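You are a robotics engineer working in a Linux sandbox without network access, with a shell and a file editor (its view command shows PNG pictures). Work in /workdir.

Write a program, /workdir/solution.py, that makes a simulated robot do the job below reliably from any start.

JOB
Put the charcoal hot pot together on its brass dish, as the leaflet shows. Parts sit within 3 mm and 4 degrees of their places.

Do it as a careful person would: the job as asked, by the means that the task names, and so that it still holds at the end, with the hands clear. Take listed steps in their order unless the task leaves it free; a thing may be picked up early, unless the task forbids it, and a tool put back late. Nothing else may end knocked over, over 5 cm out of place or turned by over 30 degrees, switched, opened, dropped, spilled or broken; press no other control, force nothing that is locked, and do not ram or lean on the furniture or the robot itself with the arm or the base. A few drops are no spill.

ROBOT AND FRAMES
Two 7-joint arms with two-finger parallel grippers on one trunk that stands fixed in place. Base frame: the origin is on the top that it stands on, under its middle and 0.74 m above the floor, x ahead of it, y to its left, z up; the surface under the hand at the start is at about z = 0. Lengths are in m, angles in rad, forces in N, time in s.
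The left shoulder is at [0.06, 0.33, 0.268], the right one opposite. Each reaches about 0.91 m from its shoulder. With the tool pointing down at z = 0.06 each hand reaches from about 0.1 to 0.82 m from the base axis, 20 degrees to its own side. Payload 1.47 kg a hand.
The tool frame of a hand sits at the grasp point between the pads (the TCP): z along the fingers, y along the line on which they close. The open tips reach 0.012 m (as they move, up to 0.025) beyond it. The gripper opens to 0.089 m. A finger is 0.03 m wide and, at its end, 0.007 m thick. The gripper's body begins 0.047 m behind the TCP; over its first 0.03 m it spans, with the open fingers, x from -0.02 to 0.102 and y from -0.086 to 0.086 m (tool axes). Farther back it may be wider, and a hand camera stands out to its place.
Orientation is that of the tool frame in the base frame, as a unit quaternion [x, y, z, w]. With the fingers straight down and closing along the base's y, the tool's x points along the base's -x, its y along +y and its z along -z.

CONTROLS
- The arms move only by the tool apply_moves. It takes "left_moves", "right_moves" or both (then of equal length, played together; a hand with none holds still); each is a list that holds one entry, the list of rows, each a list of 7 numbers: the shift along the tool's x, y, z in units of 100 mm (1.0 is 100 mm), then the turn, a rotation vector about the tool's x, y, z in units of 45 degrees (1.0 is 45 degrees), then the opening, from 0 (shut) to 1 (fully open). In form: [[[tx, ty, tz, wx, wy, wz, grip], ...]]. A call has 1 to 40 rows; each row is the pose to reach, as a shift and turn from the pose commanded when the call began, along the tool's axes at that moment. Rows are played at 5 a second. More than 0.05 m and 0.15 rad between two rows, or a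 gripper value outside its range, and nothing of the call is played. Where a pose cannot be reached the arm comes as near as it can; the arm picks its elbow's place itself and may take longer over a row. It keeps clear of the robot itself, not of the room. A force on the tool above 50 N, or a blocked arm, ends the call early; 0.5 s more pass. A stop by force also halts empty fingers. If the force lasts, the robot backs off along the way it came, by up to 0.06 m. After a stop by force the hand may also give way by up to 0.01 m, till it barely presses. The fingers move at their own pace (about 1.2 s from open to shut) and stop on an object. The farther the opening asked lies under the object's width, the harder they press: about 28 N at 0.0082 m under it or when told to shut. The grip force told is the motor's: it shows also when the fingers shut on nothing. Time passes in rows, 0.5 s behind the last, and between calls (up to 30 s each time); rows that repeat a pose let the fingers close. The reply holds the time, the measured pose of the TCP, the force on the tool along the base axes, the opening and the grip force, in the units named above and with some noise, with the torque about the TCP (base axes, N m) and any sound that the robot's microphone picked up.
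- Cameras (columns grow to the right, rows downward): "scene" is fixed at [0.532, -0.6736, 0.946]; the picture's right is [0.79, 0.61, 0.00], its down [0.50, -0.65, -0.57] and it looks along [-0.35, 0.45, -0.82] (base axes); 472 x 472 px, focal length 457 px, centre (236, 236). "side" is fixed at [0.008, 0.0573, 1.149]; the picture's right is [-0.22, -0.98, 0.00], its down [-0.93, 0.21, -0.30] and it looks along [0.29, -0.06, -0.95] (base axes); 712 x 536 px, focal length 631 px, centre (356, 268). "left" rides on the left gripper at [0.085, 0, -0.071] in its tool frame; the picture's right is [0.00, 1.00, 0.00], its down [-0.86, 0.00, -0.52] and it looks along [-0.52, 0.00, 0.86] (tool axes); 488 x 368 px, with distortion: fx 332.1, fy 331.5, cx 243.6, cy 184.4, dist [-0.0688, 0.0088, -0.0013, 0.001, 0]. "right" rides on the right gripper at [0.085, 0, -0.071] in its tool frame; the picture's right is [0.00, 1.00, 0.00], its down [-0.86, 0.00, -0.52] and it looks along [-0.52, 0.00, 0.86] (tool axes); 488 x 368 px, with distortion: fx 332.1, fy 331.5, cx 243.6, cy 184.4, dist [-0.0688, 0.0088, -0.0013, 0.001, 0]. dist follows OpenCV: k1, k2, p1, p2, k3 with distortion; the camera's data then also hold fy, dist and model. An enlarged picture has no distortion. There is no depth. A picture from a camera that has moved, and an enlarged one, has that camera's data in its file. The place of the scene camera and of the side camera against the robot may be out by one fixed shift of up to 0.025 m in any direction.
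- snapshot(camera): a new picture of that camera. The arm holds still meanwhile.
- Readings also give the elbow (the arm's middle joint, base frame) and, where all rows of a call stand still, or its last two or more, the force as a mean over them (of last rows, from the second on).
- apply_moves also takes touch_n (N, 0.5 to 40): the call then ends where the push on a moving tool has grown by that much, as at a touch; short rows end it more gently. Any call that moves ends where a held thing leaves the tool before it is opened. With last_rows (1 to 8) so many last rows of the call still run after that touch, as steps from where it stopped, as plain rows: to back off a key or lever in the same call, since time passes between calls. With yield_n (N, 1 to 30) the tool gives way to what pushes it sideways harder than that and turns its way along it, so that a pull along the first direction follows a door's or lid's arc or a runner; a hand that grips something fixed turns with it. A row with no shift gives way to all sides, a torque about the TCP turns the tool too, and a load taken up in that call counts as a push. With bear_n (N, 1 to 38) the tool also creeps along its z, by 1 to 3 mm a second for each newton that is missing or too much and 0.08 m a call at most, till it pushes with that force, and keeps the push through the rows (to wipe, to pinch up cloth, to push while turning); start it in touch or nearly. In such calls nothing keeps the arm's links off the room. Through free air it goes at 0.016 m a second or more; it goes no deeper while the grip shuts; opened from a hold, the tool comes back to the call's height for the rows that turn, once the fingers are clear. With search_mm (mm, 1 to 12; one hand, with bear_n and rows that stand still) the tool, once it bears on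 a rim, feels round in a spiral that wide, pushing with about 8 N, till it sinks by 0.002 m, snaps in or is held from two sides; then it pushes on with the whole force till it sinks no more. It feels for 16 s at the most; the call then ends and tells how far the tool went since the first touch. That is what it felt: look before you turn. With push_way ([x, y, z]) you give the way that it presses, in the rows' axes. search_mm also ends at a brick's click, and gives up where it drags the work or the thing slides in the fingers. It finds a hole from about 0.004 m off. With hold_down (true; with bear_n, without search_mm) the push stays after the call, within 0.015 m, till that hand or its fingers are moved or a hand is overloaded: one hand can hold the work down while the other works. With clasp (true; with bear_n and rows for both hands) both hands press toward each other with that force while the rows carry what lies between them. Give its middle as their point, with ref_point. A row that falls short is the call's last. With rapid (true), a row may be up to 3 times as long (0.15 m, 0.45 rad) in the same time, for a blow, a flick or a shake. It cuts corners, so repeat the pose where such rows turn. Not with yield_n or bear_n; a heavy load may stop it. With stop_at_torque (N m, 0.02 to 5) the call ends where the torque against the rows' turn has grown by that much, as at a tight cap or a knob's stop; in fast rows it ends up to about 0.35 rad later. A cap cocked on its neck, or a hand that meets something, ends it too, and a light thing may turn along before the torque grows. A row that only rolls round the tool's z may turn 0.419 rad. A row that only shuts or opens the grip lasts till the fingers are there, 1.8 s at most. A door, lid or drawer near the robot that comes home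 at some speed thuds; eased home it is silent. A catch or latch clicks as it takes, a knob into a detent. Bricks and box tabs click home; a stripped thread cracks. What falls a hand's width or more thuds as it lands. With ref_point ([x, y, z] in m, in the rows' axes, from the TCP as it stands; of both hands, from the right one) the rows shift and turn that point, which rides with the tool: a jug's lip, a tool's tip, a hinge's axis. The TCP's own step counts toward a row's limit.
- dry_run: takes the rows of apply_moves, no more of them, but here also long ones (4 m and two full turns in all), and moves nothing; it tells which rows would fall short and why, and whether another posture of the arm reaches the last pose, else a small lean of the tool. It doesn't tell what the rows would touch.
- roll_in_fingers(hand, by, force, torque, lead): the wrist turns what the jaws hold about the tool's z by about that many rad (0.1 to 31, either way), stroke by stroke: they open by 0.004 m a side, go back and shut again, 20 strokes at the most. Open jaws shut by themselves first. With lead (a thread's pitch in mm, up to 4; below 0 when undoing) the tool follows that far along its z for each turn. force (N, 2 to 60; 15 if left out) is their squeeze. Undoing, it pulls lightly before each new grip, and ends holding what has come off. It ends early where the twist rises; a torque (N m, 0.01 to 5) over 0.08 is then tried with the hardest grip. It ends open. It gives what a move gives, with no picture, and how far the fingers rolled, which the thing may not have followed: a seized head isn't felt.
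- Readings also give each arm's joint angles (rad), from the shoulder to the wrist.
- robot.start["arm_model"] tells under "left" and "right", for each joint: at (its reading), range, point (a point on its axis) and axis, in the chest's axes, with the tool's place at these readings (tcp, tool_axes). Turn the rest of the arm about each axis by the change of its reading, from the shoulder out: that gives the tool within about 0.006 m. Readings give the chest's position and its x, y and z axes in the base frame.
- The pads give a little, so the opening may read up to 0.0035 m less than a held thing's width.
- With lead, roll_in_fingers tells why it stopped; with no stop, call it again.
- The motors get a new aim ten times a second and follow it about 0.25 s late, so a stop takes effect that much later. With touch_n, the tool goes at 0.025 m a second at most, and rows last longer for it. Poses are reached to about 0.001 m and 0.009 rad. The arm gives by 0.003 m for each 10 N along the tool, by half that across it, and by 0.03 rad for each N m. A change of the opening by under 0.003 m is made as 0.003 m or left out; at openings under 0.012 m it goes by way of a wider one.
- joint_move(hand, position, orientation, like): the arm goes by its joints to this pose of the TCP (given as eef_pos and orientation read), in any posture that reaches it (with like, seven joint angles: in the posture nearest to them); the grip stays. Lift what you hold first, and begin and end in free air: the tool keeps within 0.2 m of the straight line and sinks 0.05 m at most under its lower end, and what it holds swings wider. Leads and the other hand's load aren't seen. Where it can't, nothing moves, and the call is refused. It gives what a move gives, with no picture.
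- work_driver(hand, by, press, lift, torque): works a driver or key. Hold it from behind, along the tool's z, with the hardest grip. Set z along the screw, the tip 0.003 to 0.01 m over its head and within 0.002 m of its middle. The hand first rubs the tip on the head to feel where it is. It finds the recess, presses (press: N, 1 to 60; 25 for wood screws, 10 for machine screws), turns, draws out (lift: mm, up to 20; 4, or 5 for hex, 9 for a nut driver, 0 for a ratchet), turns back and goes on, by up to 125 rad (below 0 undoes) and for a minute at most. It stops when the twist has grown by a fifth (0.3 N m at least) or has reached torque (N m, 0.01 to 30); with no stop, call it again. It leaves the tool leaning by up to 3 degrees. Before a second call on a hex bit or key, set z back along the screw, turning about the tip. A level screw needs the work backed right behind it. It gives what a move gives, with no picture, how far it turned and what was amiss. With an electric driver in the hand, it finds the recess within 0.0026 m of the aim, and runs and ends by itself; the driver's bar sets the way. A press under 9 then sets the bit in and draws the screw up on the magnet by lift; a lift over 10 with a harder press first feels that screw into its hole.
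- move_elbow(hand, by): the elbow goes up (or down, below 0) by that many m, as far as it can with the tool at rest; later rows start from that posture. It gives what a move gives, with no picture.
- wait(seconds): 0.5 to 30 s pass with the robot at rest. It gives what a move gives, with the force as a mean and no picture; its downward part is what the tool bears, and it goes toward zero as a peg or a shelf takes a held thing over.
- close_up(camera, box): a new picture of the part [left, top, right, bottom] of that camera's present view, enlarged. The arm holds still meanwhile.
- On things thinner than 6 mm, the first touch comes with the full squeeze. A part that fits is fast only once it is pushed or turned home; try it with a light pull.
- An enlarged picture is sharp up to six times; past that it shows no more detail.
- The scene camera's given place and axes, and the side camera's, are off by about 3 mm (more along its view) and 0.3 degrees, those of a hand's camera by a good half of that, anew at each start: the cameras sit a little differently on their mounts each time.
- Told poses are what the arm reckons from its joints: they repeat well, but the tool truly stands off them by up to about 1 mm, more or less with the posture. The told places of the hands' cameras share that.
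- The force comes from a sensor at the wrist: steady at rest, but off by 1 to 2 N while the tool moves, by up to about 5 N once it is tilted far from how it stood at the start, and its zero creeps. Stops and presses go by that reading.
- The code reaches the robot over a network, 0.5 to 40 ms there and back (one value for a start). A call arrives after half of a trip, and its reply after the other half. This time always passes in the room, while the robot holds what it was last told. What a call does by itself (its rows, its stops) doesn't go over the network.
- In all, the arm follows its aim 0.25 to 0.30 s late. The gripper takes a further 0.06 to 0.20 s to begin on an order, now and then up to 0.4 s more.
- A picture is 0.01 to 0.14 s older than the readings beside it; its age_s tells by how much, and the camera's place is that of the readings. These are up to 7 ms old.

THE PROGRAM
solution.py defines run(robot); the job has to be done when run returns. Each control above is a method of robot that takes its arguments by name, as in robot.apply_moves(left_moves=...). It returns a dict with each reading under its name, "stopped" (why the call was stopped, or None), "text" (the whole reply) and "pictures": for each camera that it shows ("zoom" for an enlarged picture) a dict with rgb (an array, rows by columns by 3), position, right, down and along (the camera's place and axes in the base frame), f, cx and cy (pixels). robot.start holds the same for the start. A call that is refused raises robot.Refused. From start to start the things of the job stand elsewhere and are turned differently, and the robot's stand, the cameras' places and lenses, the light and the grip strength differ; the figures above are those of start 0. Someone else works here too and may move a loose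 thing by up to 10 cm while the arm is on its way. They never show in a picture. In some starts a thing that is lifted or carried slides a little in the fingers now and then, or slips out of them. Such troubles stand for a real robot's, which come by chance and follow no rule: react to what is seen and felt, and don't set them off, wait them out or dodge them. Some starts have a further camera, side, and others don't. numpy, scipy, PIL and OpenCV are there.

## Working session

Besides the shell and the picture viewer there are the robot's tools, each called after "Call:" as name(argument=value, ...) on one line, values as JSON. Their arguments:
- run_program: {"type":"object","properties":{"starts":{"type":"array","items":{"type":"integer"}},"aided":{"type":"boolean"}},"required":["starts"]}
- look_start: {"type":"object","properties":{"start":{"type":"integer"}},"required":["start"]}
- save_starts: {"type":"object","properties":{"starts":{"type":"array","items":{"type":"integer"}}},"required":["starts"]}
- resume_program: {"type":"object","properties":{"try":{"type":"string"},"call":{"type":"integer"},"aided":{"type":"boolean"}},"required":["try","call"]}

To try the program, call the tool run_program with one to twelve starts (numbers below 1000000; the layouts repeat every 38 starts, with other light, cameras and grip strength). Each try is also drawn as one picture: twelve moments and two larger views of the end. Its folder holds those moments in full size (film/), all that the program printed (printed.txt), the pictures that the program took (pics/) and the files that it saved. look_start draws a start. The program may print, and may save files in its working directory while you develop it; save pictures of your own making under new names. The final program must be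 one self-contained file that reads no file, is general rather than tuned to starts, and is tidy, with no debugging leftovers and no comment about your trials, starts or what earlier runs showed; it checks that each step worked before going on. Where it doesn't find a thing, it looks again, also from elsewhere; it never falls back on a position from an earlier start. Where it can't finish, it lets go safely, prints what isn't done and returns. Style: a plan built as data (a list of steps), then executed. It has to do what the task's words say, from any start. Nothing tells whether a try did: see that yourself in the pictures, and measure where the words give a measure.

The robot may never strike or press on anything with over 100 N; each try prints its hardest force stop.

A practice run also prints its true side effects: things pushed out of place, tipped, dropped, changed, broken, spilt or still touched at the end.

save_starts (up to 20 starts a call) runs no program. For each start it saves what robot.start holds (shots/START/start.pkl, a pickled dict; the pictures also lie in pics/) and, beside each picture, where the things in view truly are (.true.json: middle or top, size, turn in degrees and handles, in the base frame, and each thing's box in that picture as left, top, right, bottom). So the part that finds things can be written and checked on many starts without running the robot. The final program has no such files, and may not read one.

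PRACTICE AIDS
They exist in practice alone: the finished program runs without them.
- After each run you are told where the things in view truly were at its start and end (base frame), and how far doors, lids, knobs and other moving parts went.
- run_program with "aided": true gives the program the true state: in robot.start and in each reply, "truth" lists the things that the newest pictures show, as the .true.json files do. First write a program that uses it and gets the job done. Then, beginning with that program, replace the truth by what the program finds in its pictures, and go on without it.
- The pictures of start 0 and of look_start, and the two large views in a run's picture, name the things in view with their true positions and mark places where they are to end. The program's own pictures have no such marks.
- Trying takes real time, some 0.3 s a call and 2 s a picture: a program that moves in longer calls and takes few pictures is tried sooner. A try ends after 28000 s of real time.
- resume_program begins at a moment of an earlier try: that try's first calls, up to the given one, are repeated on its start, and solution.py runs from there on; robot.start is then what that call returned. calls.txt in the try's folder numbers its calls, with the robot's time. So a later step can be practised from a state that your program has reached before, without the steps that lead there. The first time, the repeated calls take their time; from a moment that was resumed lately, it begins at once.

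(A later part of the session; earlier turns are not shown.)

```bash
cd /workdir/dev && cat s2_vision.py && cat lib.py
```

```text
# ---------------------------------------------------------------- fitting shapes to pictures

def camera_pose(picture):
    pose = np.eye(4)
    pose[:3] = np.c_[picture["right"], picture["down"], picture["along"], picture["position"]]
    return frame(pose[:3, 3], turn_of(pose))


def ramp(value, zero, one):
    return np.clip((value - zero) / (one - zero), 0, 1)


def sample(image, pixels):
    return cv2.remap(image, pixels.astype(np.float32), None, cv2.INTER_LINEAR,
                     borderMode=cv2.BORDER_REPLICATE)


def colour_maps(rgb):
    """How well each pixel suits brass, copper, dark and steel, each from 0 to 1."""
    red, green, blue = cv2.split(cv2.GaussianBlur(rgb.astype(np.float32), (0, 0), 1) + 6)
    redness, yellowness = np.log(red / green), np.log(green / blue)
    brass = ramp(yellowness, 0.28, 0.5) * ramp(yellowness - redness, 0.05, 0.22)
    copper = ramp(redness, 0.3, 0.45) * ramp(yellowness - redness, 0.25, 0.1)
    dark = ramp(red, 150, 110) * ramp(redness + yellowness, 0.65, 0.4)
    steel = ramp(green, 45, 85) * ramp(redness + yellowness, 0.75, 0.45)
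    return cv2.merge([brass, copper, dark, steel])


class View:
    """An undistorted picture, with the poses of its camera and of the hand that bears it."""

    def __init__(self, picture, camera, tool, opening):
        self.rgb, self.focal = picture["rgb"], picture["f"]
        self.centre = np.array([picture["cx"], picture["cy"]]) - 0.5
        self.size = np.array(self.rgb.shape[1::-1])
        self.camera, self.tool = camera, tool
        self.fingers = fingers(tool, opening)
        self.colours = colour_maps(self.rgb)
        self.pyramid = [cv2.GaussianBlur(np.sqrt(self.rgb.astype(np.float32) + 5), (0, 0), 0.7)]
        for _ in range(3):
            self.pyramid.append(cv2.pyrDown(self.pyramid[-1]))

    @property
    def eye(self):
        return self.camera[:3, 3]

    def project(self, points):
        local = (points - self.eye) @ self.camera[:3, :3]
        return local[..., :2] / np.maximum(local[..., 2:], 0.01) * self.focal + self.centre

    def sees(self, points, blockers=()):
        pixels = self.project(points)
        seen = ((pixels > 3) & (pixels < self.size - 4)).all(1)
        for shape, pose in [*self.fingers, *blockers]:
            into = inverse(pose)
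            seen[seen] = ~shape.hides(apply(into, points[seen]), apply(into, self.eye))
        return seen

    def edges_of(self, body, blockers):
        """The body's edge samples that show in this view, in its own frame."""
        edges = body.shape.edges_from(apply(inverse(body.pose), self.eye))
        return edges[self.sees(apply(body.pose, edges[:, :3]), blockers)]

    def match(self, edges, spread):
        """Seek picture edges across the samples: gives normals, offsets (pixels) and weights."""
        level = int(np.clip(np.log2(spread / 2), 0, 3))
        pixels = self.project(edges[:, :3])
        along = unit(self.project(edges[:, :3] + 1e-5 * edges[:, 3:]) - pixels)
        normals = along[:, ::-1] * (1, -1)
        reach = int(2.5 * spread / 2 ** level + 2)
        steps = np.arange(-reach, reach + 0.1, 0.5)
        strip = pixels[:, None] / 2 ** level + steps[:, None] * normals[:, None]
        shades = sum(sample(self.pyramid[level], strip + k * along[:, None]) for k in (-1.5, 0, 1.5)) / 3
        slope = length(shades[:, 2:] - shades[:, :-2])
        before, here, after = slope[:, :-2], slope[:, 1:-1], slope[:, 2:]
        peak = (here > before) & (here >= after)
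        between = peak * 0.25 * (before - after) / np.minimum(before - 2 * here + after, -1e-6)
        offsets = (steps[2:-2] + between) * 2 ** level
        votes = peak * here ** 2 / (here ** 2 + 0.25 ** 2) * np.exp(-0.5 * (offsets / spread) ** 2)
        return normals, (votes * offsets).sum(1) / (votes.sum(1) + 1e-9), votes.max(1)

    def pull(self, edges, middle, width):
        """Normal equations for the shift and turn (about `middle`) that the edges ask for."""
        normals, offsets, weights = self.match(edges, width)
        points = edges[:, :3]
        flow = (self.project(points + 1e-5 * np.eye(3)[:, None]) - self.project(points)) / 1e-5
        by_shift = (flow * normals).sum(2).T
        jacobian = np.c_[by_shift, np.cross(points - middle, by_shift)]
        weighted = jacobian.T * weights / (weights + 0.3)
        return weighted @ jacobian, weighted @ offsets

    def scale(self, point):
        """Pixels to the metre at that point."""
        return self.focal / length(point - self.eye)

    def colour_match(self, body, blockers):
        """How well the picture suits the body's colour at each skin sample that shows."""
        skin, colours = body.shape.skin_from(apply(inverse(body.pose), self.eye))
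        points = apply(body.pose, skin)
        seen = self.sees(points, blockers)
        column, row = np.round(self.project(points[seen])).astype(int).T
        return self.colours[row, column, colours[seen]]


# How far a fit may take a pose from its guess: x, y, z, tilt about x and y, yaw.
FREE = np.array([0.02, 0.02, 0.01, 0.3, 0.3, 0.3])
LEVEL = np.array([0.02, 0.02, 0.3 * MM, 0.001, 0.001, 0.05])
SNUG = np.array([0.8 * MM, 0.8 * MM, 0.1 * MM, 0.001, 0.001, 0.001])
CONVINCING, CERTAIN = 0.45, 0.6  # the qualities at which a fit is believed, and a search ended


def fit(body, views, blockers=(), spread=4 * MM, slack=FREE, rounds=14):
    """Move the body until its edges lie on those of the pictures, from `spread` away at most."""
    start, gone = body.pose, np.zeros(6)
    for turn in range(rounds):
        if turn % 5 == 0:
            shown = [(view, view.edges_of(body, blockers)) for view in views]
        middle = middle_of(body)
        firmness, pull = np.diag(slack ** -2.0), -gone / slack ** 2
        for view, edges in shown:
            if len(edges) >= 12:
                widest = max(spread * view.scale(middle), 1.0)
                width = widest * (0.8 / widest) ** min(1, turn / (rounds - 3))
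                matrix, vector = view.pull(moved_edges(body.pose, edges), middle, width)
                firmness += matrix / (2.5 * width) ** 2
                pull += vector / (2.5 * width) ** 2
        step = np.linalg.solve(firmness, pull)
        gone += step
        body = nudged(body, step)
    drift = 0.0 if body.shape.fold else yaw_of(inverse(start) @ body.pose)
    return Body(body.shape, body.pose @ spun(-drift))


def doubt(body, view, blockers, slack):
    """The covariance of a pose that was fitted to this view alone."""
    firmness = np.diag(slack ** -2.0)
    edges = view.edges_of(body, blockers)
    if len(edges) >= 12:
        matrix, _ = view.pull(moved_edges(body.pose, edges), middle_of(body), 1.0)
        firmness += matrix / (len(edges) + 50) / (0.1 * MM * view.scale(middle_of(body))) ** 2
    return inverse(firmness)


def quality(body, views, blockers=()):
    """How well edges and colours bear out that the body is there, from 0 to 1."""
    edge_votes, colour_votes = [np.zeros(15)], [np.zeros(1)]
    for view in views:
        edges = view.edges_of(body, blockers)
        if len(edges):
            width = max(0.7, 0.3 * MM * view.scale(middle_of(body)))
            edge_votes.append(view.match(moved_edges(body.pose, edges), width)[2])
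            colour_votes.append(view.colour_match(body, blockers))
    return np.concatenate(edge_votes).mean() * ramp(np.concatenate(colour_votes).mean(), -0.1, 0.35)


def showing(body, views, blockers):
    """The views that show a fair share of the body."""
    return [view for view in views if view.sees(cloud_of(body)[::10], blockers).mean() > 0.3]


def ranked(rated):
    return sorted(rated, key=lambda entry: -entry[0])


def best_of(bodies, views, blockers):
    """The quality and the body that suits the views best."""
    return ranked((quality(body, views, blockers), body) for body in bodies)[0]


def best_turn(body, views, blockers=(), slack=FREE):
    """The body, turned about its axis so that its window, handles, knobs or fins match."""
    shape, pose = body
    if not shape.fold:
        return body
    turns = np.arange(0, 2 * np.pi / shape.fold, 4 * DEG)
    lines = shape.lines_from(10 * UP)
    telling = lines[np.abs(np.cross(unit(lines[:, :3] * (1, 1, 0)), lines[:, 3:])[:, 2]) < 0.999999]
    edges = np.vstack([moved_edges(spun(turn), telling[::len(telling) // 150 + 1]) for turn in turns])
    scores = np.zeros(len(edges))
    for view in views:
        seen = view.sees(apply(pose, edges[:, :3]), [body, *blockers])
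        if seen.any():
            width = max(1.0, 1.2 * MM * view.scale(middle_of(body)))
            scores[seen] += view.match(moved_edges(pose, edges[seen]), width)[2] - 0.2
    scores = scores.reshape(len(turns), -1).sum(1)
    peaks = np.flatnonzero((scores >= np.roll(scores, 1)) & (scores >= np.roll(scores, -1)))
    rivals = [fit(Body(shape, pose @ spun(turns[k])), views, blockers, 2 * MM, slack, rounds=7)
              for k in sorted(peaks, key=lambda k: -scores[k])[:3]]
    return best_of(rivals, views, blockers)[1]


def best_fit(body, views, blockers=(), slack=FREE):
    """Fit from several guesses about the given one; gives the quality and body of the best."""
    strides = np.diag([5 * MM, 5 * MM, 5 * MM, 0.15, 0.15, 0.045])[:6 if body.shape.fold else 5]
    strides = [stride for stride in strides if (stride < slack).all()]
    for _ in range(2):
        fits = [fit(body, views, blockers, 1.2 * MM, slack, rounds=10)]
        fits += [fit(nudged(body, step), views, blockers, 3 * MM, slack)
                 for step in [np.zeros(6), *strides, *np.negative(strides)]]
        best = best_of(fits, views, blockers)[1]
        score, body = best_of([best, fit(best, views, blockers, MM, slack, rounds=10)], views, blockers)
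        if score >= CERTAIN:
            break
    return score, body


def window_bearing(stand, views):
    """The side on which the window, 45 degrees wide, breaks the fire stand's smooth wall."""
    outward = np.array([heading(angle) for angle in around(720)])
    wall = STAND.radius * outward + np.arange(8, 40)[:, None, None] * MM * UP
    jambs, clutter, shown = np.zeros((3, 720))
    for view in views:
        points = wall + fit(stand, [view], (), 1.5 * MM, LEVEL).pose[:3, 3]
        facing = ramp((unit(view.eye - points[0]) * outward).sum(1), 0.1, 0.4)
        shades = sample(view.pyramid[0], view.project(points))
        jambs += facing * length(np.roll(shades, 1, 1) - np.roll(shades, -1, 1)).mean(0)
        clutter += facing * length(shades[3:] - shades[:-3]).mean(0)
        shown += facing
    jambs, clutter = jambs / (shown + 0.3), clutter / (shown + 0.3)
    score = (np.roll(jambs, 45) + np.roll(jambs, -45)) * sum(np.roll(clutter, k) for k in range(-45, 46)) ** 2
    return around(720)[score.argmax()]


def find_leaflet(views, places):
    """The leaflet, facing the robot from about one of the places; gives its quality and body."""
    face, rated = LEAFLET.edges_from(np.array([-1, 0, 0.3]))[::4], []
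    for pose in map(frame, places):
        edges = moved_edges(pose, face)
        shown = [(view, edges[view.sees(edges[:, :3])]) for view in views]
        weights = [view.match(seen, 7)[2] for view, seen in shown if len(seen)]
        rated.append((np.concatenate([np.zeros(15), *weights]).mean(), Body(LEAFLET, pose)))
    fits = [fit(body, views, (), 10 * MM, LEVEL) for _, body in ranked(rated)[:8]]
    return best_fit(best_of(fits, views, ())[1], views, (), LEVEL)


@lru_cache(maxsize=None)
def template(shape, tilt, direction, turn):
    """A shape's edges and colours as seen from above when it rests in that attitude."""
    pose = frame(turn=tilt * heading(direction)) @ spun(turn) @ frame(-shape.middle)
    pose[2, 3] -= apply(pose, shape.cloud)[:, 2].min()
    eye = apply(inverse(pose), 0.45 * UP)
    edges = moved_edges(pose, shape.edges_from(eye))
    edges = edges[np.abs(edges[:, 5]) < 0.8]
    skin, colours = shape.skin_from(eye)
    return pose, edges[::len(edges) // 160 + 1], apply(pose, skin), colours


UPRIGHT, TOPPLED = (0,), (22, 45, 68, 90, 115, 150, 180)  # tilts in degrees


def attitudes(shape, tilts):
    """Ways for a shape to rest; a turn equal to the direction puts two knobs or two fins down."""
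    for tilt in tilts:
        for direction in around(max(1, round(16 * np.sin(tilt * DEG)))):
            for turn in around(3) / 6 if shape is BRIQUETTE else [direction]:
                yield tilt * DEG, direction, turn


class Sweep:
    """Edges and colours of several views, laid over each other on level planes above the table."""
    CELL, LAYER, MARGIN = 3 * MM, 8 * MM, 40

    def __init__(self, views, low, high):
        self.views = views
        self.origin = np.array(low) - self.MARGIN * self.CELL
        self.cells = ((np.array(high) - low) / self.CELL).astype(int)
        self.size = self.cells + 2 * self.MARGIN
        self.plans = [self.from_above(view) for view in views]
        self.layers = {}

    def from_above(self, view):
        """The view laid on the table: edge direction (2), colours (4) and where it shows (1)."""
        x, y = np.meshgrid(*[(np.arange(3 * count) - 1) * self.CELL / 3 for count in self.size])
        pixels = view.project(np.stack([x + self.origin[0], y + self.origin[1], 0 * x], -1))
        free = np.zeros(view.size[::-1], np.float32)
        free[4:-4, 4:-4] = 1
        for finger in view.fingers:
            for solid in finger.shape.solids:
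                outline = view.project(apply(finger.pose, solid.edges[:, :3])).astype(np.int32)
                cv2.fillConvexPoly(free, cv2.convexHull(outline), 0)
        free = sample(cv2.erode(free, np.ones((11, 11))), pixels)
        shades = sample(view.pyramid[0], pixels)
        dx, dy = (cv2.Sobel(shades, -1, *order, scale=1 / 8) for order in ((1, 0), (0, 1)))
        xx, yy, xy = (dx * dx).sum(2), (dy * dy).sum(2), (dx * dy).sum(2)
        direction = np.dstack([xx - yy, 2 * xy]) / (xx + yy + 0.25 ** 2)[..., None]
        plan = np.dstack([cv2.GaussianBlur(direction, (0, 0), 1.2), sample(view.colours, pixels),
                          np.ones_like(free)]) * free[..., None]
        return cv2.resize(plan, tuple(self.size), interpolation=cv2.INTER_AREA)

    def erase(self, body):
        """Take a body that has been found out of the views."""
        points = cloud_of(body)
        for view, plan in zip(self.views, self.plans):
            stretch = view.eye[2] / np.maximum(view.eye[2] - points[:, 2:], 0.02)
            shadow = view.eye + (points - view.eye) * stretch
            cells = np.round((shadow[:, :2] - self.origin) / self.CELL).astype(np.int32)
            mask = cv2.fillConvexPoly(np.zeros(plan.shape[:2], np.uint8), cv2.convexHull(cells), 1)
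            plan[mask > 0] = 0
        self.layers = {}

    def layer(self, index):
        if index not in self.layers:
            total = np.zeros((*self.size[::-1], 7), np.float32)
            for view, plan in zip(self.views, self.plans):
                share = index * self.LAYER / view.eye[2]
                warp = np.c_[np.eye(2) * (1 - share), share * (view.eye[:2] - self.origin) / self.CELL]
                total += cv2.warpAffine(plan, warp, tuple(self.size))
            self.layers[index] = np.moveaxis(total[..., :6] / (total[..., 6:] + 0.15), 2, 0).copy()
        return self.layers[index]

    def under(self, point):
        """What the views show at this offset from every place of the searched area."""
        column, row = np.round(point[:2] / self.CELL).astype(int) + self.MARGIN
        layer = self.layer(round(point[2] / self.LAYER))
        return layer[:, row:row + self.cells[1], column:column + self.cells[0]]

    def guesses(self, shape, attitude, floor):
        """The likeliest places of the shape in one attitude, as pairs of score and body."""
        pose, edges, skin, colours = template(shape, *attitude)
        edge_score, colour_score = np.zeros((2, *self.cells[::-1]), np.float32)
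        for edge in edges:
            maps, angle = self.under(edge[:3] + floor * UP), 2 * bearing(edge[3:])
            edge_score -= cv2.addWeighted(maps[0], np.cos(angle), maps[1], np.sin(angle), 0)
        for point, colour in zip(skin, colours):
            colour_score += self.under(point + floor * UP)[2 + colour]
        score = edge_score / len(edges) * ramp(colour_score / len(skin), 0.05, 0.6)
        main = np.bincount(colours).argmax()
        if COLOURS[main] in "bc":
            about = ring(min(shape.bound + 0.012, 0.115), floor)[::4, :3]
            score *= 1 - 0.9 * sum(self.under(point)[2 + main] for point in about) / len(about)
        for _ in range(3):
            _, best, _, cell = cv2.minMaxLoc(score)
            place = self.origin + (np.array(cell) + self.MARGIN) * self.CELL
            yield best, Body(shape, frame((*place, floor)) @ pose)
            cv2.circle(score, cell, 5, -1, -1)

    def find(self, shape, others, tilts, floors=(5 * MM,)):
        """Search for a shape clear of the other bodies; gives qualities and bodies, best first."""
        guesses = [guess for attitude in attitudes(shape, tilts) for floor in floors
                   for guess in self.guesses(shape, attitude, floor)]
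        found, places = [], np.zeros((0, 3))
        for _, body in ranked(guesses):
            if (length(places - middle_of(body)) < 0.035).sum() > len(tilts) or overlaps(body, others):
                continue
            places = np.vstack([places, middle_of(body)])
            views = showing(body, self.views, others)
            body = best_turn(fit(body, views, others, 4 * MM, rounds=10), views, others)
            if not overlaps(body, others):
                found = ranked(found + [(quality(body, views, others), body)])
            if len(places) >= 4 * len(tilts) or found and found[0][0] > CERTAIN:
                break
        return found

    def search(self, shape, others, floors=(5 * MM,)):
        """The likeliest places of a shape, upright or toppled."""
        return self.find(shape, others, UPRIGHT, floors) + self.find(shape, others, TOPPLED, floors)


def overlaps(body, others):
    """Whether a body would stick in the table or in another body."""
    points = cloud_of(body)[::3]
    if points[:, 2].min() < -8 * MM:
        return True
    return any((shape.distance(apply(inverse(pose), points)) < 0).mean() > 0.1 for shape, pose in others
               if length(middle_of(body) - apply(pose, shape.middle)) < body.shape.bound + shape.bound)


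import os
os.environ['OMP_NUM_THREADS']=os.environ['OPENBLAS_NUM_THREADS']='1'
for _f in ('s0_head','s1_shapes','s2_vision','s3_arm','s4_job'):
    if os.path.exists(f'/workdir/dev/{_f}.py'): exec(compile(open(f'/workdir/dev/{_f}.py').read(),f'/workdir/dev/{_f}.py','exec'))
import pickle,glob,time,sys,json
from mont import mont
TN={'brass dish':DISH,'ash pan':PAN,'brass fire stand':STAND,'iron grate':GRATE,'charcoal briquette':BRIQUETTE,'copper hot pot':POT,'broth divider':DIVIDER,'copper ring lid':LID,'chimney pipe':PIPE,'damper cap':CAP}
NT={v:k for k,v in TN.items()}
def mkview(d): return View(d['picture'],d['pose'],d['tool'],d['opening'])
def err(body,t):
    c=min((apply(body.pose@spun(a),body.shape.middle+[0,0.0183*(body.shape is DIVIDER),0]) for a in around(3)),key=lambda c:length(c-t['centre']))
    f=body.shape.fold
    return ((c-t['centre'])*1000).round(1),round(tilt_of(body.pose)/DEG-t['tilt'],1),round(wrap(bearing(body.pose[:3,0])/DEG-t['yaw'],360/f),1) if f else 0
def draw(view,bodies,blockers=()):
    im=view.rgb.copy()
    for b in bodies:
        e=view.edges_of(b,blockers)
        if len(e)==0: continue
        e=moved_edges(b.pose,e);w=view.match(e,1)[2]
        for (x,y),q in zip(view.project(e[:,:3]),w): im[int(round(y)),int(round(x))]=(0,255,0) if q>.3 else (0,60,255)
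    return im
def oldview(d,key='zoom',w=0.089):
    tool=np.eye(4);tool[:3,:3]=d['R'];tool[:3,3]=d['p']
    return View(d[key],camera_pose(d[key]),tool,d.get('w',w))
def tbody(t):
    s=TN[t['name']];pose=frame(t['centre'],(0,0,t['yaw']*DEG))@frame(-s.middle-[0,0.0183*(s is DIVIDER),0])
    return Body(s,pose)
def tr(d,name=None):
    T=d['truth'];name=name or d['name']
    if isinstance(T,dict): return T if T.get('name')==name else T.get(name)
    return next((t for t in T if t['name']==name),None)
SN={s.name:s for s in [*NT,PALM,FINGER,LINK,LEAFLET,MAST]}
def rview(run,n):
    d=pickle.load(open(f'/workdir/runs/{run}/v{n:03d}.pkl','rb'))
    return View(dict(rgb=cv2.imdecode(d['png'],1),f=d['f'],cx=d['c'][0],cy=d['c'][1]),d['pose'],d['tool'],d['opening'])
def rfits(run): return pickle.load(open(f'/workdir/runs/{run}/fits.pkl','rb'))
def rfit(run,f):
    return Body(SN[f['name']],f['guess']),Body(SN[f['name']],f['pose']),[rview(run,n) for n in f['views']],[Body(SN[n],p) for n,p in f['blockers']]
def draw(view,bodies,blockers=()):
    im=view.rgb.copy()
    for b in bodies:
        e=view.edges_of(b,blockers)
        if len(e)==0: continue
        e=moved_edges(b.pose,e);w=view.match(e,1)[2]
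        for (x,y),q in zip(np.round(view.project(e[:,:3])-.5).astype(int),w): im[y:y+2,x:x+2]=(0,255,0) if q>.3 else (0,60,255)
    return im
SN['hot pot']=DISH
def rjob(run,call):
    n=int(run.split('start')[1])
    class R: start=pickle.load(open(f'/workdir/shots/{n%38}/start.pkl','rb'))
    job=Job(R());s=pickle.load(open(f'/workdir/runs/{run}/state{call}.pkl','rb'))
    job.site=s['site'];job.built=[SN[n] for n in s['built']];job.loose={SN[n]:Body(SN[n],p) for n,p in s['loose']}
    job.fixtures[LEAFLET]=job.loose.pop(LEAFLET);job.wall=cloud_of(job.fixtures[LEAFLET])[:,0].max()+.01
    return job
```

```bash
cd /workdir && for d in runs/035_*; do echo == $d; grep -a PRINT $d/log.txt | head -20; done; cat dev/s9_debug.py; cat dev/e5.py
```

```text
== runs/035_start159
 684.4 c384 PRINT fit the damper cap: the damper cap has moved
 878.2 c497 PRINT fit the damper cap: the ring lid does not sit in its place
 971.5 c551 PRINT fit the damper cap: the chimney pipe does not sit in its place
1012.0 c570 PRINT fit the damper cap: the chimney pipe does not sit in its place
1084.2 c612 PRINT fit the damper cap: the chimney pipe does not sit in its place
1230.8 c691 PRINT The hot pot is put together.
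== runs/035_start193
 723.0 c413 PRINT The hot pot is put together.
== runs/035_start203
 215.1 c118 PRINT fit the fire stand: the left hand was stopped in row 10 (left hand): the held thing left the tool; the commanded pose is now the measured one
 393.2 c220 PRINT fit the iron grate: the left hand was stopped in row 17 (left hand): the held thing left the tool; the commanded pose is now the measured one
 894.7 c498 PRINT The hot pot is put together.
== runs/035_start210
 756.4 c417 PRINT The hot pot is put together.
== runs/035_start213
 211.4 c115 PRINT fit the fire stand: the fire stand has moved
 794.8 c447 PRINT The hot pot is put together.
== runs/035_start32
 724.3 c409 PRINT The hot pot is put together.
== runs/035_start35
 658.1 c379 PRINT fit the damper cap: the right hand was stopped in row 11 (right hand): the held thing left the tool; the commanded pose is now the measured one
 778.2 c444 PRINT fit the damper cap: neither hand has a way to take the damper cap as it lies
 871.9 c510 PRINT fit the damper cap: neither hand has a way to take the damper cap as it lies
 942.2 c552 PRINT fit the damper cap: the right hand was stopped in row 10 (right hand): the held thing left the tool; the commanded pose is now the measured one
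1018.3 c596 PRINT fit the damper cap: the right hand was stopped in row 7 (right hand): the held thing left the tool; the commanded pose is now the measured one
1135.1 c660 PRINT The hot pot is put together.
== runs/035_start36
 462.4 c256 PRINT fit the copper pot: the copper pot does not sit in its place
 506.1 c276 PRINT fit the copper pot: the copper pot does not sit in its place
 868.4 c477 PRINT fit the chimney pipe: the ring lid does not sit in its place
1062.9 c585 PRINT fit the damper cap: the right hand was stopped in row 8 (right hand): the held thing left the tool; the commanded pose is now the measured one
1184.1 c649 PRINT The hot pot is put together.
== runs/035_start45
 751.6 c421 PRINT The hot pot is put together.
== runs/035_start47
 707.6 c396 PRINT The hot pot is put together.
== runs/035_start77
 552.3 c309 PRINT fit the ring lid: the right hand was stopped in row 8 (right hand): the held thing left the tool; the commanded pose is now the measured one
 820.3 c450 PRINT The hot pot is put together.
== runs/035_start86
 702.4 c403 PRINT The hot pot is put together.


# ---- development hooks (never in the final file)
import time as _t, pickle as _p, traceback as _tb, builtins as _b
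_LOG=open('log.txt','w');_S=dict(t=0,n=0,t0=_t.time(),calls=0)
def _log(*a): _b.print(f"{_S['t']:6.1f} c{_S['calls']}",*a,file=_LOG,flush=True)
def print(*a): _log('PRINT',*a);_b.print(*[str(x)[:160] for x in a])
def _ps(p): return f"{(p[:3,3]*1000).round(1)} tilt {tilt_of(p)/DEG:.1f} yaw {yaw_of(p)/DEG:.1f}"
def _st(s): return f"{(s[:3]*1000).round(1)} {(s[3:]/DEG).round(1)}"
def _wrap(cls,name,after=None,before=None):
    f=getattr(cls,name)
    def g(*a,**k):
        if before: before(*a,**k)
        r=f(*a,**k)
        if after: after(r,*a,**k)
        return r
    setattr(cls,name,g)
def _read(r,arm,reply): _S['t']=reply.get('time',0);_S['last']=reply
_wrap(Arm,'read',_read)
def _look(v,arm,points=None):
    _S['n']+=1;v.n=_S['n'];v.who=arm.name[0]
    _p.dump(dict(png=cv2.imencode('.png',v.rgb)[1],f=v.focal,c=v.centre+.5,pose=v.camera,tool=v.tool,opening=arm.opening),open(f'v{v.n:03d}.pkl','wb'))
_wrap(Arm,'look',_look)
_FITS=[]
_bf=best_fit
def best_fit(body,views,blockers=(),slack=FREE):
    t=_t.process_time();q,b=_bf(body,views,blockers,slack)
    _log(f"   fit#{len(_FITS)}",body.shape.name,[v.who+str(v.n) for v in views],f"q {q:.2f} n {sum(len(v.edges_of(b,blockers)) for v in views)} moved",_st(step_between(body,b)),f"{_t.process_time()-t:.1f}s")
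    _FITS.append(dict(name=body.shape.name,guess=body.pose,pose=b.pose,q=q,views=[v.n for v in views],slack=slack,blockers=[(o.shape.name,o.pose) for o in [*blockers,*(views[0].fingers[2:] if views else [])]]))
    return q,b
_wrap(Job,'relate',lambda r,job,body,*a:_log('  relate',body.shape.name,r and _ps(inverse(job.seated(body.shape).pose)@r.pose)))
_wrap(Job,'locate',lambda r,job,s:_log(' located',s.name,_ps(r.pose),(middle_of(r)*1000).round(1)))
_wrap(Job,'fit_part',lambda r,job,p:_log(' DONE',p.name,'site',_ps(job.site),'window',round(wrap(job.window)/DEG,1),'offset',(job.offsets[p]*1000).round(1)))
_wrap(Job,'free_spot',lambda r,*a:_log(' spot',r.round(3)))
_wrap(Job,'choose_grasp',lambda r,job,arm,body,*a:_log(' grasp',arm.name,*(('pitch',round(tilt_of(r[1]@FLIP)/DEG),arm.polar(body.pose@r[1]).round(2),arm.polar(r[2]@r[1]).round(2),'tilt',round(tilt_of(r[2])/DEG)) if r else ['none'])))
_wrap(Arm,'feel',lambda r,arm,goal,force,step:_log('  feel',r,'left',((goal[:3,3]-arm.pose[:3,3])*1000).round(1),'F',_S['last'][arm.name+'_ft_force'],str(_S['last']['stopped'])[:60]))
_wrap(Arm,'grip',lambda r,arm,o:o<.089 and _log('  grip',arm.name,round(o,4),arm.opening))
_wrap(Arm,'can_follow',lambda r,arm,o:r or _log('  cannot follow'))
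_wrap(Sweep,'find',lambda r,sw,shape,*a,**k:_log('  sweep',shape.name,[(round(float(q),2),(middle_of(b)*1000).round().tolist(),round(tilt_of(b.pose)/DEG)) for q,b in r[:3]]))
_wrap(Job,'park',lambda r,job,arm:_log('  park',arm.name,np.round(arm.joints,2)))
_wrap(Arm,'unwind',lambda r,arm,p:_log('  UNWIND',arm.name,arm.is_at(p)))
_co=carry_out
def carry_out(job,step):
    _log('STEP',step.title)
    if _S.get('state'):
        s=_S.pop('state');N={x.name:x for x in [*SEATS,LEAFLET]};job.site=s['site'];job.built=[N[n] for n in s['built']];job.loose={N[n]:Body(N[n],p) for n,p in s['loose']}
        for a,c in zip(job.arms,s['cam']): a.camera_error=c
        job.offsets.update({N[n]:np.r_[o[:2],0] for n,o in s.get('offsets',{}).items()})
        job.window=s.get('window',yaw_of(job.site))
        if LEAFLET in job.loose: job.fixtures[LEAFLET]=job.loose.pop(LEAFLET);job.wall=cloud_of(job.fixtures[LEAFLET])[:,0].max()+.01
    _p.dump(dict(site=job.site,window=job.window,offsets={p.name:o for p,o in job.offsets.items()},built=[s.name for s in job.built],loose=[(s.name,b.pose) for s,b in {**job.loose,**job.fixtures}.items() if s is not MAST],cam=[a.camera_error for a in job.arms],title=step.title),open(f"state{_S['calls']}.pkl",'wb'))
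    r=_co(job,step)
    if 'truth' in _S:
        T=_S['truth'];d=np.array(T['brass dish']['centre'])
        _log(' TRUE',*[f"{n.split()[-1]}{((np.array(t['centre'])-d*(1,1,0))*1000).round().astype(int).tolist()}y{t['yaw']:.0f}t{t['tilt']}" for n,t in T.items() if length((t['centre']-d)[:2])<.03])
    if step.action.__name__=='calibrate': _log(' calib',[(a.camera_error*1000).round(2) for a in job.arms],_ps(job.site))
    return r
class _R:
    def __init__(s,r): s.r=r
    def __getattr__(s,k):
        f=getattr(s.r,k)
        if k in('start','Refused'): return f
        def g(**a):
            _S['calls']+=1
            r=f(**a)
            if r.get('truth'): _S.setdefault('truth',{}).update({t['name']:t for t in (r['truth']['things'] if isinstance(r['truth'],dict) else r['truth'])})
            if k=='apply_moves' and 'out of reach' in r['text']: _log('   SHORT',[r[n+'_eef_pos']+r[n+'_joint angles'] for n in('left','right') if n+'_moves' in a])
            if k=='dry_run' and 'fall short' in r['text']: _log('   dry',r['text'][:200])
            if k=='apply_moves' and (r['stopped'] and 'touch_n' not in a or r.get('sound')): _log('   STOP',r['stopped'],r.get('sound'))
            return r
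        return g
_run=run
def _resume(s):
    _S['state']=s;del PLAN[:[x.title for x in PLAN].index(s['title'])]
def run(robot):
    for n in('left','right'):
        if n not in robot.start['pictures']: robot.start['pictures'][n]=robot.snapshot(camera=n)['pictures'][n]
    try: _run(_R(robot))
    except Exception: _log(_tb.format_exc());raise
    finally:
        _p.dump(_FITS,open('fits.pkl','wb'));_b.print(f"robot {_S['t']:.0f}s real {_t.time()-_S['t0']:.0f}s cpu {_t.process_time():.0f}s pics {_S['n']}")
import glob,sys,collections,numpy as np
np.set_printoptions(precision=1,suppress=True,linewidth=200)
C=collections.defaultdict(list)
for f in sorted(glob.glob(f'/workdir/runs/{sys.argv[1]}_*/log.txt')):
    cur={};stop=''
    for l in open(f):
        w=l.split()
        if 'feel' in w and 'top' in cur and 'down' not in cur: stop='F50' if 'force' in l[-70:] or '50' in l[-50:] else 'touch' if 'stopped' in l else ''
        if 'EXP' in w:
            w=w[w.index('EXP')+1:];tag=w[2]
            if tag=='top': cur={}
            cur[tag]=np.array([float(x) for x in w[4:8]+w[9:13]+w[14:17]])
            if tag=='back' and len(cur)==4: C[w[0]+' '+w[1]].append((f.split('/')[3][9:],stop,cur))
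for k,v in C.items():
    print(k,len(v),'stops',collections.Counter(s for _,s,_ in v))
    for a,b in (('top','down'),('down','open'),('open','back')):
        print('  lid',a,b,np.sort([np.hypot(*(c[b]-c[a])[4:6]) for _,_,c in v]))
    print('  pot all',np.sort([np.hypot(*(c['back']-c['top'])[0:2]) for _,_,c in v]))
    print('  lid end',np.sort([np.hypot(*(c['back'])[4:6]) for _,_,c in v]))
    for r,s,c in v:
        if np.hypot(*(c['back']-c['top'])[4:6])>1.5 or s=='F50': print('    ',r,s,*[c[t][4:8] for t in ('top','down','open')],'F',c['down'][8:]-c['top'][8:])
```

```bash
cd /workdir && for d in runs/035_*; do echo == $d; grep -a TRUE $d/log.txt | tail -6 | sed -E 's/(pan|grate|briquette|dish)\[[^]]*\]y[-0-9]*t[0-9.]* ?//g' | cut -c1-220; done
```

```text
== runs/035_start159
 473.7 c263  TRUE stand[0, 0, 36]y79t0 pot[2, -1, 117]y-101t0
 541.6 c299  TRUE stand[0, 0, 36]y79t0 pot[2, -1, 117]y-101t0 divider[-17, 4, 94]y80t0
 607.2 c337  TRUE stand[0, 0, 36]y79t0 pot[2, -1, 117]y-101t0 divider[-17, 4, 94]y80t0 lid[1, 0, 141]y79t0
 662.0 c370  TRUE stand[0, 0, 36]y79t0 pot[2, -1, 117]y-101t0 divider[-17, 4, 94]y80t0 lid[1, 0, 141]y79t0 pipe[2, 0, 191]y-156t0
1213.7 c687  TRUE stand[0, 0, 36]y79t0 pot[0, -1, 117]y-99t0 divider[-17, 3, 94]y82t0 lid[-1, 0, 141]y79t0 pipe[0, 1, 191]y-159t0 cap[0, 2, 227]y-162t0
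1230.8 c691  TRUE stand[0, 0, 36]y79t0 pot[0, -1, 117]y-99t0 divider[-17, 3, 94]y82t0 lid[-1, 0, 141]y79t0 pipe[0, 1, 191]y-159t0 cap[0, 2, 227]y-162t0
== runs/035_start193
 450.4 c257  TRUE stand[1, 1, 36]y169t0 pot[1, 1, 117]y-12t0
 523.8 c297  TRUE stand[1, 1, 36]y169t0 pot[1, 1, 117]y-12t0 divider[-3, -17, 94]y169t0
 599.0 c339  TRUE stand[1, 1, 36]y169t0 pot[1, 1, 117]y-12t0 divider[-3, -17, 94]y169t0 lid[0, 0, 141]y-12t0
 652.6 c373  TRUE stand[1, 1, 36]y169t0 pot[1, 1, 117]y-12t0 divider[-3, -17, 94]y169t0 lid[0, 0, 141]y-12t0 pipe[0, 0, 191]y152t0
 706.9 c409  TRUE stand[1, 1, 36]y169t0 pot[1, 0, 117]y-12t0 divider[-2, -17, 94]y168t0 lid[2, -2, 141]y-13t0 pipe[1, 0, 191]y152t0 cap[0, 0, 227]y120t0
 723.0 c413  TRUE stand[1, 1, 36]y169t0 pot[1, 0, 117]y-12t0 divider[-2, -17, 94]y168t0 lid[2, -2, 141]y-13t0 pipe[1, 0, 191]y152t0 cap[0, 0, 227]y120t0
== runs/035_start203
 627.2 c345  TRUE stand[0, 0, 36]y55t0 pot[0, 1, 117]y56t0
 705.4 c386  TRUE stand[0, 0, 36]y55t0 pot[0, 1, 117]y56t0 divider[17, 8, 94]y-64t0
 775.0 c426  TRUE stand[0, 0, 36]y55t0 pot[0, 1, 117]y56t0 divider[17, 8, 94]y-64t0 lid[1, 0, 141]y-124t0
 823.5 c459  TRUE stand[0, 0, 36]y55t0 pot[0, 1, 117]y56t0 divider[17, 8, 94]y-64t0 lid[1, 0, 141]y-124t0 pipe[-1, 0, 191]y112t0
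 878.6 c494  TRUE stand[0, 0, 36]y55t0 pot[0, 1, 117]y56t0 divider[17, 8, 94]y-64t0 lid[1, 0, 141]y-124t0 pipe[-1, 0, 191]y112t0 cap[-1, 0, 227]y-118t0
 894.7 c498  TRUE stand[0, 0, 36]y55t0 pot[0, 1, 117]y56t0 divider[17, 8, 94]y-64t0 lid[1, 0, 141]y-124t0 pipe[-1, 0, 191]y112t0 cap[-1, 0, 227]y-118t0
== runs/035_start210
 482.1 c266  TRUE stand[0, 0, 36]y-172t0 pot[0, 1, 117]y-172t0
 553.5 c302  TRUE stand[0, 0, 36]y-172t0 pot[0, 1, 117]y-172t0 divider[15, 11, 94]y-52t0
 627.6 c341  TRUE stand[0, 0, 36]y-172t0 pot[0, 1, 117]y-172t0 divider[15, 11, 94]y-52t0 lid[0, 0, 141]y8t0
 682.6 c376  TRUE stand[0, 0, 36]y-172t0 pot[0, 1, 117]y-172t0 divider[15, 11, 94]y-52t0 lid[0, 0, 141]y8t0 pipe[1, 1, 191]y33t0
 738.9 c412  TRUE stand[0, 0, 36]y-172t0 pot[0, 1, 117]y-172t0 divider[15, 11, 94]y-52t0 lid[0, 0, 141]y8t0 pipe[1, 1, 191]y33t0 cap[1, 1, 227]y127t0
 756.4 c417  TRUE stand[0, 0, 36]y-172t0 pot[0, 1, 117]y-172t0 divider[15, 11, 94]y-52t0 lid[0, 0, 141]y8t0 pipe[1, 1, 191]y33t0 cap[1, 1, 227]y127t0
== runs/035_start213
 524.6 c292  TRUE stand[0, 0, 36]y-171t0 pot[0, 1, 117]y9t0
 606.1 c335  TRUE stand[0, 0, 36]y-171t0 pot[0, 1, 117]y9t0 divider[-17, 7, 94]y69t0
 675.0 c373  TRUE stand[0, 0, 36]y-171t0 pot[0, 1, 117]y9t0 divider[-17, 7, 94]y69t0 lid[0, 0, 141]y10t0
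 726.5 c407  TRUE stand[0, 0, 36]y-171t0 pot[0, 1, 117]y9t0 divider[-17, 7, 94]y69t0 lid[0, 0, 141]y10t0 pipe[0, 1, 191]y-59t0
 778.9 c443  TRUE stand[0, 0, 36]y-171t0 pot[0, 1, 117]y9t0 divider[-17, 7, 94]y69t0 lid[0, 0, 141]y10t0 pipe[0, 0, 191]y-59t0 cap[1, 1, 227]y102t0
 794.8 c447  TRUE stand[0, 0, 36]y-171t0 pot[0, 1, 117]y9t0 divider[-17, 7, 94]y69t0 lid[0, 0, 141]y10t0 pipe[0, 0, 191]y-59t0 cap[1, 1, 227]y102t0
== runs/035_start32
 450.1 c258  TRUE stand[0, 0, 36]y153t0 pot[0, -1, 117]y-26t0
 523.7 c295  TRUE stand[0, 0, 36]y153t0 pot[0, -1, 117]y-26t0 divider[-10, 15, 94]y34t0
 597.2 c335  TRUE stand[0, 0, 36]y153t0 pot[0, -1, 117]y-26t0 divider[-10, 15, 94]y34t0 lid[0, 0, 141]y-26t0
 650.4 c368  TRUE stand[0, 0, 36]y153t0 pot[0, -1, 117]y-26t0 divider[-10, 15, 94]y34t0 lid[0, 0, 141]y-26t0 pipe[0, 0, 191]y148t0
 707.1 c404  TRUE stand[0, 0, 36]y153t0 pot[0, -1, 117]y-26t0 divider[-10, 15, 94]y34t0 lid[0, 0, 141]y-26t0 pipe[0, 0, 191]y148t0 cap[0, 0, 227]y118t0
 724.3 c409  TRUE stand[0, 0, 36]y153t0 pot[0, -1, 117]y-26t0 divider[-10, 15, 94]y34t0 lid[0, 0, 141]y-26t0 pipe[0, 0, 191]y148t0 cap[0, 0, 227]y118t0
== runs/035_start35
 436.4 c252  TRUE stand[0, 0, 36]y-71t0 pot[0, 0, 117]y-72t0
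 506.6 c289  TRUE stand[0, 0, 36]y-71t0 pot[0, 0, 117]y-72t0 divider[18, 6, 94]y-72t0
 572.1 c326  TRUE stand[0, 0, 36]y-71t0 pot[0, 0, 117]y-72t0 divider[18, 6, 94]y-72t0 lid[1, 0, 141]y108t0
 626.3 c360  TRUE stand[0, 0, 36]y-71t0 pot[0, 0, 117]y-72t0 divider[18, 6, 94]y-72t0 lid[1, 0, 141]y108t0 pipe[0, 0, 191]y178t0
1118.1 c656  TRUE stand[0, 0, 36]y-71t0 pot[0, 0, 117]y-72t0 divider[18, 6, 94]y-72t0 lid[1, 0, 141]y108t0 pipe[0, 0, 191]y178t0 cap[0, 1, 227]y153t0
1135.1 c660  TRUE stand[0, 0, 36]y-71t0 pot[0, 0, 117]y-72t0 divider[18, 6, 94]y-72t0 lid[1, 0, 141]y108t0 pipe[0, 0, 191]y178t0 cap[0, 1, 227]y153t0
== runs/035_start36
 597.2 c320  TRUE stand[1, 1, 36]y-18t0 pot[1, -1, 117]y162t0
 679.7 c365  TRUE stand[1, 1, 36]y-18t0 pot[1, -1, 117]y162t0 divider[13, -13, 94]y-139t0
 748.2 c406  TRUE stand[1, 1, 36]y-18t0 pot[1, -1, 117]y162t0 divider[13, -13, 94]y-139t0 lid[0, -1, 141]y-18t0
1030.0 c566  TRUE stand[1, 1, 36]y-18t0 pot[1, 0, 117]y162t0 divider[13, -12, 94]y-139t0 lid[1, 1, 141]y-18t0 pipe[1, 1, 191]y12t0
1167.1 c645  TRUE stand[1, 1, 36]y-18t0 pot[1, 0, 117]y162t0 divider[13, -12, 94]y-139t0 lid[1, 1, 141]y-18t0 pipe[1, 2, 191]y12t0 cap[1, 2, 227]y-146t0
1184.1 c649  TRUE stand[1, 1, 36]y-18t0 pot[1, 0, 117]y162t0 divider[13, -12, 94]y-139t0 lid[1, 1, 141]y-18t0 pipe[1, 2, 191]y12t0 cap[1, 2, 227]y-146t0
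== runs/035_start45
 477.3 c266  TRUE stand[0, 0, 36]y78t0 pot[1, 0, 117]y-102t0
 550.1 c303  TRUE stand[0, 0, 36]y78t0 pot[1, 0, 117]y-102t0 divider[6, -17, 94]y-162t0
 615.4 c341  TRUE stand[0, 0, 36]y78t0 pot[1, 0, 117]y-102t0 divider[6, -17, 94]y-162t0 lid[1, 0, 141]y79t0
 669.7 c374  TRUE stand[0, 0, 36]y78t0 pot[1, 0, 117]y-102t0 divider[6, -17, 94]y-162t0 lid[1, 0, 141]y79t0 pipe[1, 0, 191]y-155t0
 734.6 c416  TRUE stand[0, 0, 36]y78t0 pot[1, 0, 117]y-102t0 divider[6, -17, 94]y-162t0 lid[1, 0, 141]y79t0 pipe[1, 0, 191]y-155t0 cap[1, 1, 227]y-70t0
 751.6 c421  TRUE stand[0, 0, 36]y78t0 pot[1, 0, 117]y-102t0 divider[6, -17, 94]y-162t0 lid[1, 0, 141]y79t0 pipe[1, 0, 191]y-155t0 cap[1, 1, 227]y-70t0
== runs/035_start47
 445.4 c249  TRUE stand[0, -1, 36]y-48t0 pot[0, -1, 117]y-48t0
 515.2 c285  TRUE stand[0, -1, 36]y-48t0 pot[0, -1, 117]y-48t0 divider[14, 12, 94]y-48t0
 582.6 c322  TRUE stand[0, -1, 36]y-48t0 pot[0, -1, 117]y-48t0 divider[14, 12, 94]y-48t0 lid[0, 0, 141]y-48t0
 635.8 c355  TRUE stand[0, -1, 36]y-48t0 pot[0, -1, 117]y-48t0 divider[14, 12, 94]y-48t0 lid[0, 0, 141]y-48t0 pipe[1, -1, 191]y-111t0
 690.7 c391  TRUE stand[0, -1, 36]y-48t0 pot[0, -1, 117]y-48t0 divider[14, 12, 94]y-48t0 lid[0, 0, 141]y-48t0 pipe[0, 0, 191]y-111t0 cap[0, 0, 227]y128t0
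 707.6 c396  TRUE stand[0, -1, 36]y-48t0 pot[0, -1, 117]y-48t0 divider[14, 12, 94]y-48t0 lid[0, 0, 141]y-48t0 pipe[0, 0, 191]y-111t0 cap[0, 0, 227]y128t0
== runs/035_start77
 435.7 c248  TRUE stand[0, 0, 36]y50t0 pot[0, 1, 117]y-129t0
 518.9 c291  TRUE stand[0, 0, 36]y50t0 pot[0, 1, 117]y-129t0 divider[-3, -18, 94]y171t0
 695.1 c375  TRUE stand[0, 0, 36]y50t0 pot[0, 1, 117]y-129t0 divider[-3, -18, 94]y171t0 lid[0, 0, 141]y51t0
 746.6 c409  TRUE stand[0, 0, 36]y50t0 pot[0, 1, 117]y-129t0 divider[-3, -18, 94]y171t0 lid[0, 0, 141]y51t0 pipe[0, 1, 191]y88t0
 802.8 c445  TRUE stand[0, 0, 36]y50t0 pot[0, 1, 117]y-129t0 divider[-3, -18, 94]y171t0 lid[0, 0, 141]y51t0 pipe[0, 0, 191]y88t0 cap[1, 0, 227]y23t0
 820.3 c450  TRUE stand[0, 0, 36]y50t0 pot[0, 1, 117]y-129t0 divider[-3, -18, 94]y171t0 lid[0, 0, 141]y51t0 pipe[0, 0, 191]y88t0 cap[1, 0, 227]y23t0
== runs/035_start86
 438.7 c252  TRUE stand[1, 1, 36]y62t0 pot[1, 1, 117]y63t0
 513.5 c292  TRUE stand[1, 1, 36]y62t0 pot[1, 1, 117]y63t0 divider[17, 10, 94]y-58t0
 578.1 c329  TRUE stand[1, 1, 36]y62t0 pot[1, 1, 117]y63t0 divider[17, 10, 94]y-58t0 lid[0, 1, 141]y62t0
 632.0 c363  TRUE stand[1, 1, 36]y62t0 pot[1, 1, 117]y63t0 divider[17, 10, 94]y-58t0 lid[0, 1, 141]y62t0 pipe[1, 0, 191]y-62t0
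 686.3 c399  TRUE stand[1, 1, 36]y62t0 pot[1, 1, 117]y63t0 divider[17, 10, 94]y-58t0 lid[0, 1, 141]y62t0 pipe[1, 0, 191]y-62t0 cap[1, 1, 227]y36t0
 702.4 c403  TRUE stand[1, 1, 36]y62t0 pot[1, 1, 117]y63t0 divider[17, 10, 94]y-58t0 lid[0, 1, 141]y62t0 pipe[1, 0, 191]y-62t0 cap[1, 1, 227]y36t0
```

```bash
cd /workdir && sed -n '/^DISH/,/^LEAFLET/p' dev/s1_shapes.py; nproc; grep -a -n "" runs/035_start193/log.txt | sed -n '/STEP fit the ring lid/,$p' | cut -c1-200 | grep -v park | grep -E "relate|feel|DONE|TRUE|STEP"
```

```text
DISH = Shape("brass dish", [Lathe(
    [(0, 0), (70, 0), (84.2, 18), (81, 19.3), (69.1, 5), (45.6, 5), (45.6, 12), (43.6, 14),
     (37.9, 14), (36.3, 12), (36.3, 5), (0, 5)], "b", smooth=(1,))])
PAN = Shape("ash pan", [Lathe(
    [(0, 0), (34.3, 0), (35.5, 1.2), (35.5, 26), (32.5, 26), (32.5, 4), (0, 4)], "s", smooth=(5,))])
STAND = Shape("fire stand", [Lathe(
    [(46.5, 0), (50.5, 0), (50.5, 62), (46.4, 62), (46.4, 40), (38, 40), (38, 36), (46.5, 36)], "b")])
GRATE = Shape("iron grate", [Lathe(
    [(0, 0), (43.8, 0), (45, 1.2), (45, 6), (6.1, 6), (6.1, 28), (4.5, 30), (0, 30)], "d")],
    marks=[moved_edges(spun(a), SLOT) for a in around(12)], fold=12)
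BRIQUETTE = Shape("charcoal briquette", [Moved(
    Plate([23.5 * heading(a + np.pi / 2)[:2] for a in around(6)], 40, "d"), frame(20 * MM * UP))],
    marks=[ring(7 * MM, 0), ring(7 * MM, 40 * MM)], fold=6)
POT = Shape("copper pot", [Lathe(
    [(41.8, 0), (44.1, 0), (45.7, 1.8), (45.7, 10), (66, 10), (85, 40), (85, 68), (82, 68), (82, 41),
     (64.5, 14), (42.5, 14), (35.2, 66.2), (28, 120), (24.9, 120)], "cccccccsssscdd", smooth=(5, 8))]
    + [Moved(Wire(HANDLE, 2.7, "b"), frame(56 * MM * UP, a * UP)) for a in around(2)], fold=2)
DIVIDER = Shape("broth divider", [Lathe([(39.9, 28), (43.4, 28), (43.4, 46), (39.9, 46)], "s")]
                + [Moved(Plate(FIN, 3, "s"), spun(a) @ ACROSS) for a in around(3)], fold=3)
LID = Shape("ring lid", [Lathe(
    [(76.5, 0), (79.2, 0), (81, 1.5), (81, 6), (87, 6), (87, 9), (77, 10.9), (34.9, 26.8),
     (34.9, 23.4), (76.5, 7.7)], "c"), knob(58, 43), knob(-58, 43)], fold=2)
PIPE = Shape("chimney pipe", [Lathe(
    [(21, 0), (23, 0), (24, 1.2), (24, 12), (28.5, 12), (24.1, 52), (21, 52)], "b")])
CAP = Shape("damper cap", [Lathe(
    [(0, 0), (19, 0), (20.2, 1.2), (20.2, 7), (27, 7), (27, 9), (6.6, 13), (0, 13)], "c"), knob(0, 33)])

LEAFLET = Shape("leaflet", [Moved(Plate([(0, 0), (193, 0), (137, 265)], 420, "s"), ON_EDGE)], fold=1)
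2
218: 523.8 c297 STEP fit the ring lid
226: 549.2 c310   feel None left [-0.1  0.4 -0.3] F [0.2, -0.2, 0.8] None
233: 563.0 c318   relate ring lid [ 4.2 -0.6 65. ] tilt 3.5 yaw 0.6
238: 567.3 c321   relate ring lid [-0.8 -1.1 69.7] tilt 0.2 yaw 0.4
239: 573.7 c323   feel None left [0.1 0.1 0.1] F [0.1, -0.4, -1.2] None
244: 573.7 c325   relate ring lid [-0.2 -0.4 16. ] tilt 0.2 yaw 0.0
245: 578.9 c327   feel None left [ 0.1 -0.   0.5] F [0.0, -0.2, -0.8] None
250: 578.9 c329   relate ring lid [ 0.2 -0.8  7.3] tilt 0.5 yaw -0.1
251: 584.2 c331   feel None left [ 0.4 -0.   0.3] F [0.1, -0.2, -0.9] None
253: 588.4 c333   feel None left [-0.3  0.6 -0.4] F [0.1, -0.2, 0.7] None
258: 599.0 c339   relate ring lid [-0.2 -0.4  0.1] tilt 0.3 yaw -0.1
259: 599.0 c339  DONE ring lid site [ 427.7 -202.8    0. ] tilt 0.0 yaw 168.2 window 168.5 offset [0.3 0.4 0. ]
260: 599.0 c339  TRUE dish[0, 0, 10]y98t0 pan[0, 0, 18]y-178t0 stand[1, 1, 36]y169t0 grate[1, 0, 60]y-161t0 briquette[1, 1, 71]y108t0 pot[1, 1, 117]y-12t0 divider[-3, -17, 94]y169t0 lid[0, 0, 141]y-12
261: 599.0 c339 STEP fit the chimney pipe
269: 622.2 c352   feel None left [-0.3  0.5  0. ] F [0.7, -0.1, 0.1] None
276: 631.3 c359   relate chimney pipe [-0.2  0.8 21.6] tilt 0.6 yaw -179.9
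277: 634.7 c361   feel None left [-0.2 -0.   0.6] F [0.5, -0.2, -0.9] None
282: 634.7 c363   relate chimney pipe [-0.5 -0.8 15.3] tilt 0.1 yaw -179.4
283: 638.9 c365   feel None left [ 0.2  0.1 -0.2] F [0.8, -0.4, -0.5] None
285: 643.0 c367   feel None left [ 0.4 -0.2  0.3] F [0.9, -0.2, -0.2] None
290: 652.6 c373   relate chimney pipe [-0.4 -0.8  0.1] tilt 0.4 yaw -179.1
295: 652.6 c373   relate ring lid [ 0.1 -0.1  0.3] tilt 0.3 yaw -0.3
296: 652.6 c373  DONE chimney pipe site [ 427.9 -203.     0. ] tilt 0.0 yaw 168.3 window 168.5 offset [0.5 0.7 0. ]
297: 652.6 c373  TRUE dish[0, 0, 10]y98t0 pan[0, 0, 18]y-178t0 stand[1, 1, 36]y169t0 grate[1, 0, 60]y-161t0 briquette[1, 1, 71]y108t0 pot[1, 1, 117]y-12t0 divider[-3, -17, 94]y169t0 lid[0, 0, 141]y-12
298: 652.6 c373 STEP fit the damper cap
306: 677.5 c388   feel None left [ 0.9 -0.3  0. ] F [0.0, -0.2, 0.4] None
313: 687.0 c395   relate damper cap [ 1.6  1.3 16.2] tilt 0.5 yaw -120.3
314: 690.2 c397   feel None left [ 0.5  0.5 -0.1] F [0.0, -0.1, 0.2] None
319: 690.2 c399   relate damper cap [ 0.2  0.3 11.1] tilt 0.4 yaw -119.8
320: 694.1 c401   feel None left [0.3 0.7 0.4] F [0.2, -0.2, 0.1] None
322: 698.2 c403   feel None left [ 0.5 -0.1  0.1] F [0.2, -0.4, 0.3] None
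327: 706.9 c409   relate damper cap [ 0.8 -1.2  0.2] tilt 0.2 yaw -118.7
332: 706.9 c409   relate ring lid [-2.3  0.5  0.2] tilt 0.3 yaw -1.3
333: 706.9 c409  DONE damper cap site [ 428.2 -203.2    0. ] tilt 0.0 yaw 168.1 window 168.5 offset [-0.5  1.3  0. ]
334: 706.9 c409  TRUE dish[0, 0, 10]y98t0 pan[0, 0, 18]y-178t0 stand[1, 1, 36]y169t0 grate[1, 0, 60]y-161t0 briquette[1, 1, 71]y108t0 pot[1, 0, 117]y-12t0 divider[-2, -17, 94]y168t0 lid[2, -2, 141]y-1
335: 706.9 c409 STEP take the hands clear
338: 723.0 c413  TRUE dish[0, 0, 10]y98t0 pan[0, 0, 18]y-178t0 stand[1, 1, 36]y169t0 grate[1, 0, 60]y-161t0 briquette[1, 1, 71]y108t0 pot[1, 0, 117]y-12t0 divider[-2, -17, 94]y168t0 lid[2, -2, 141]y-1
```

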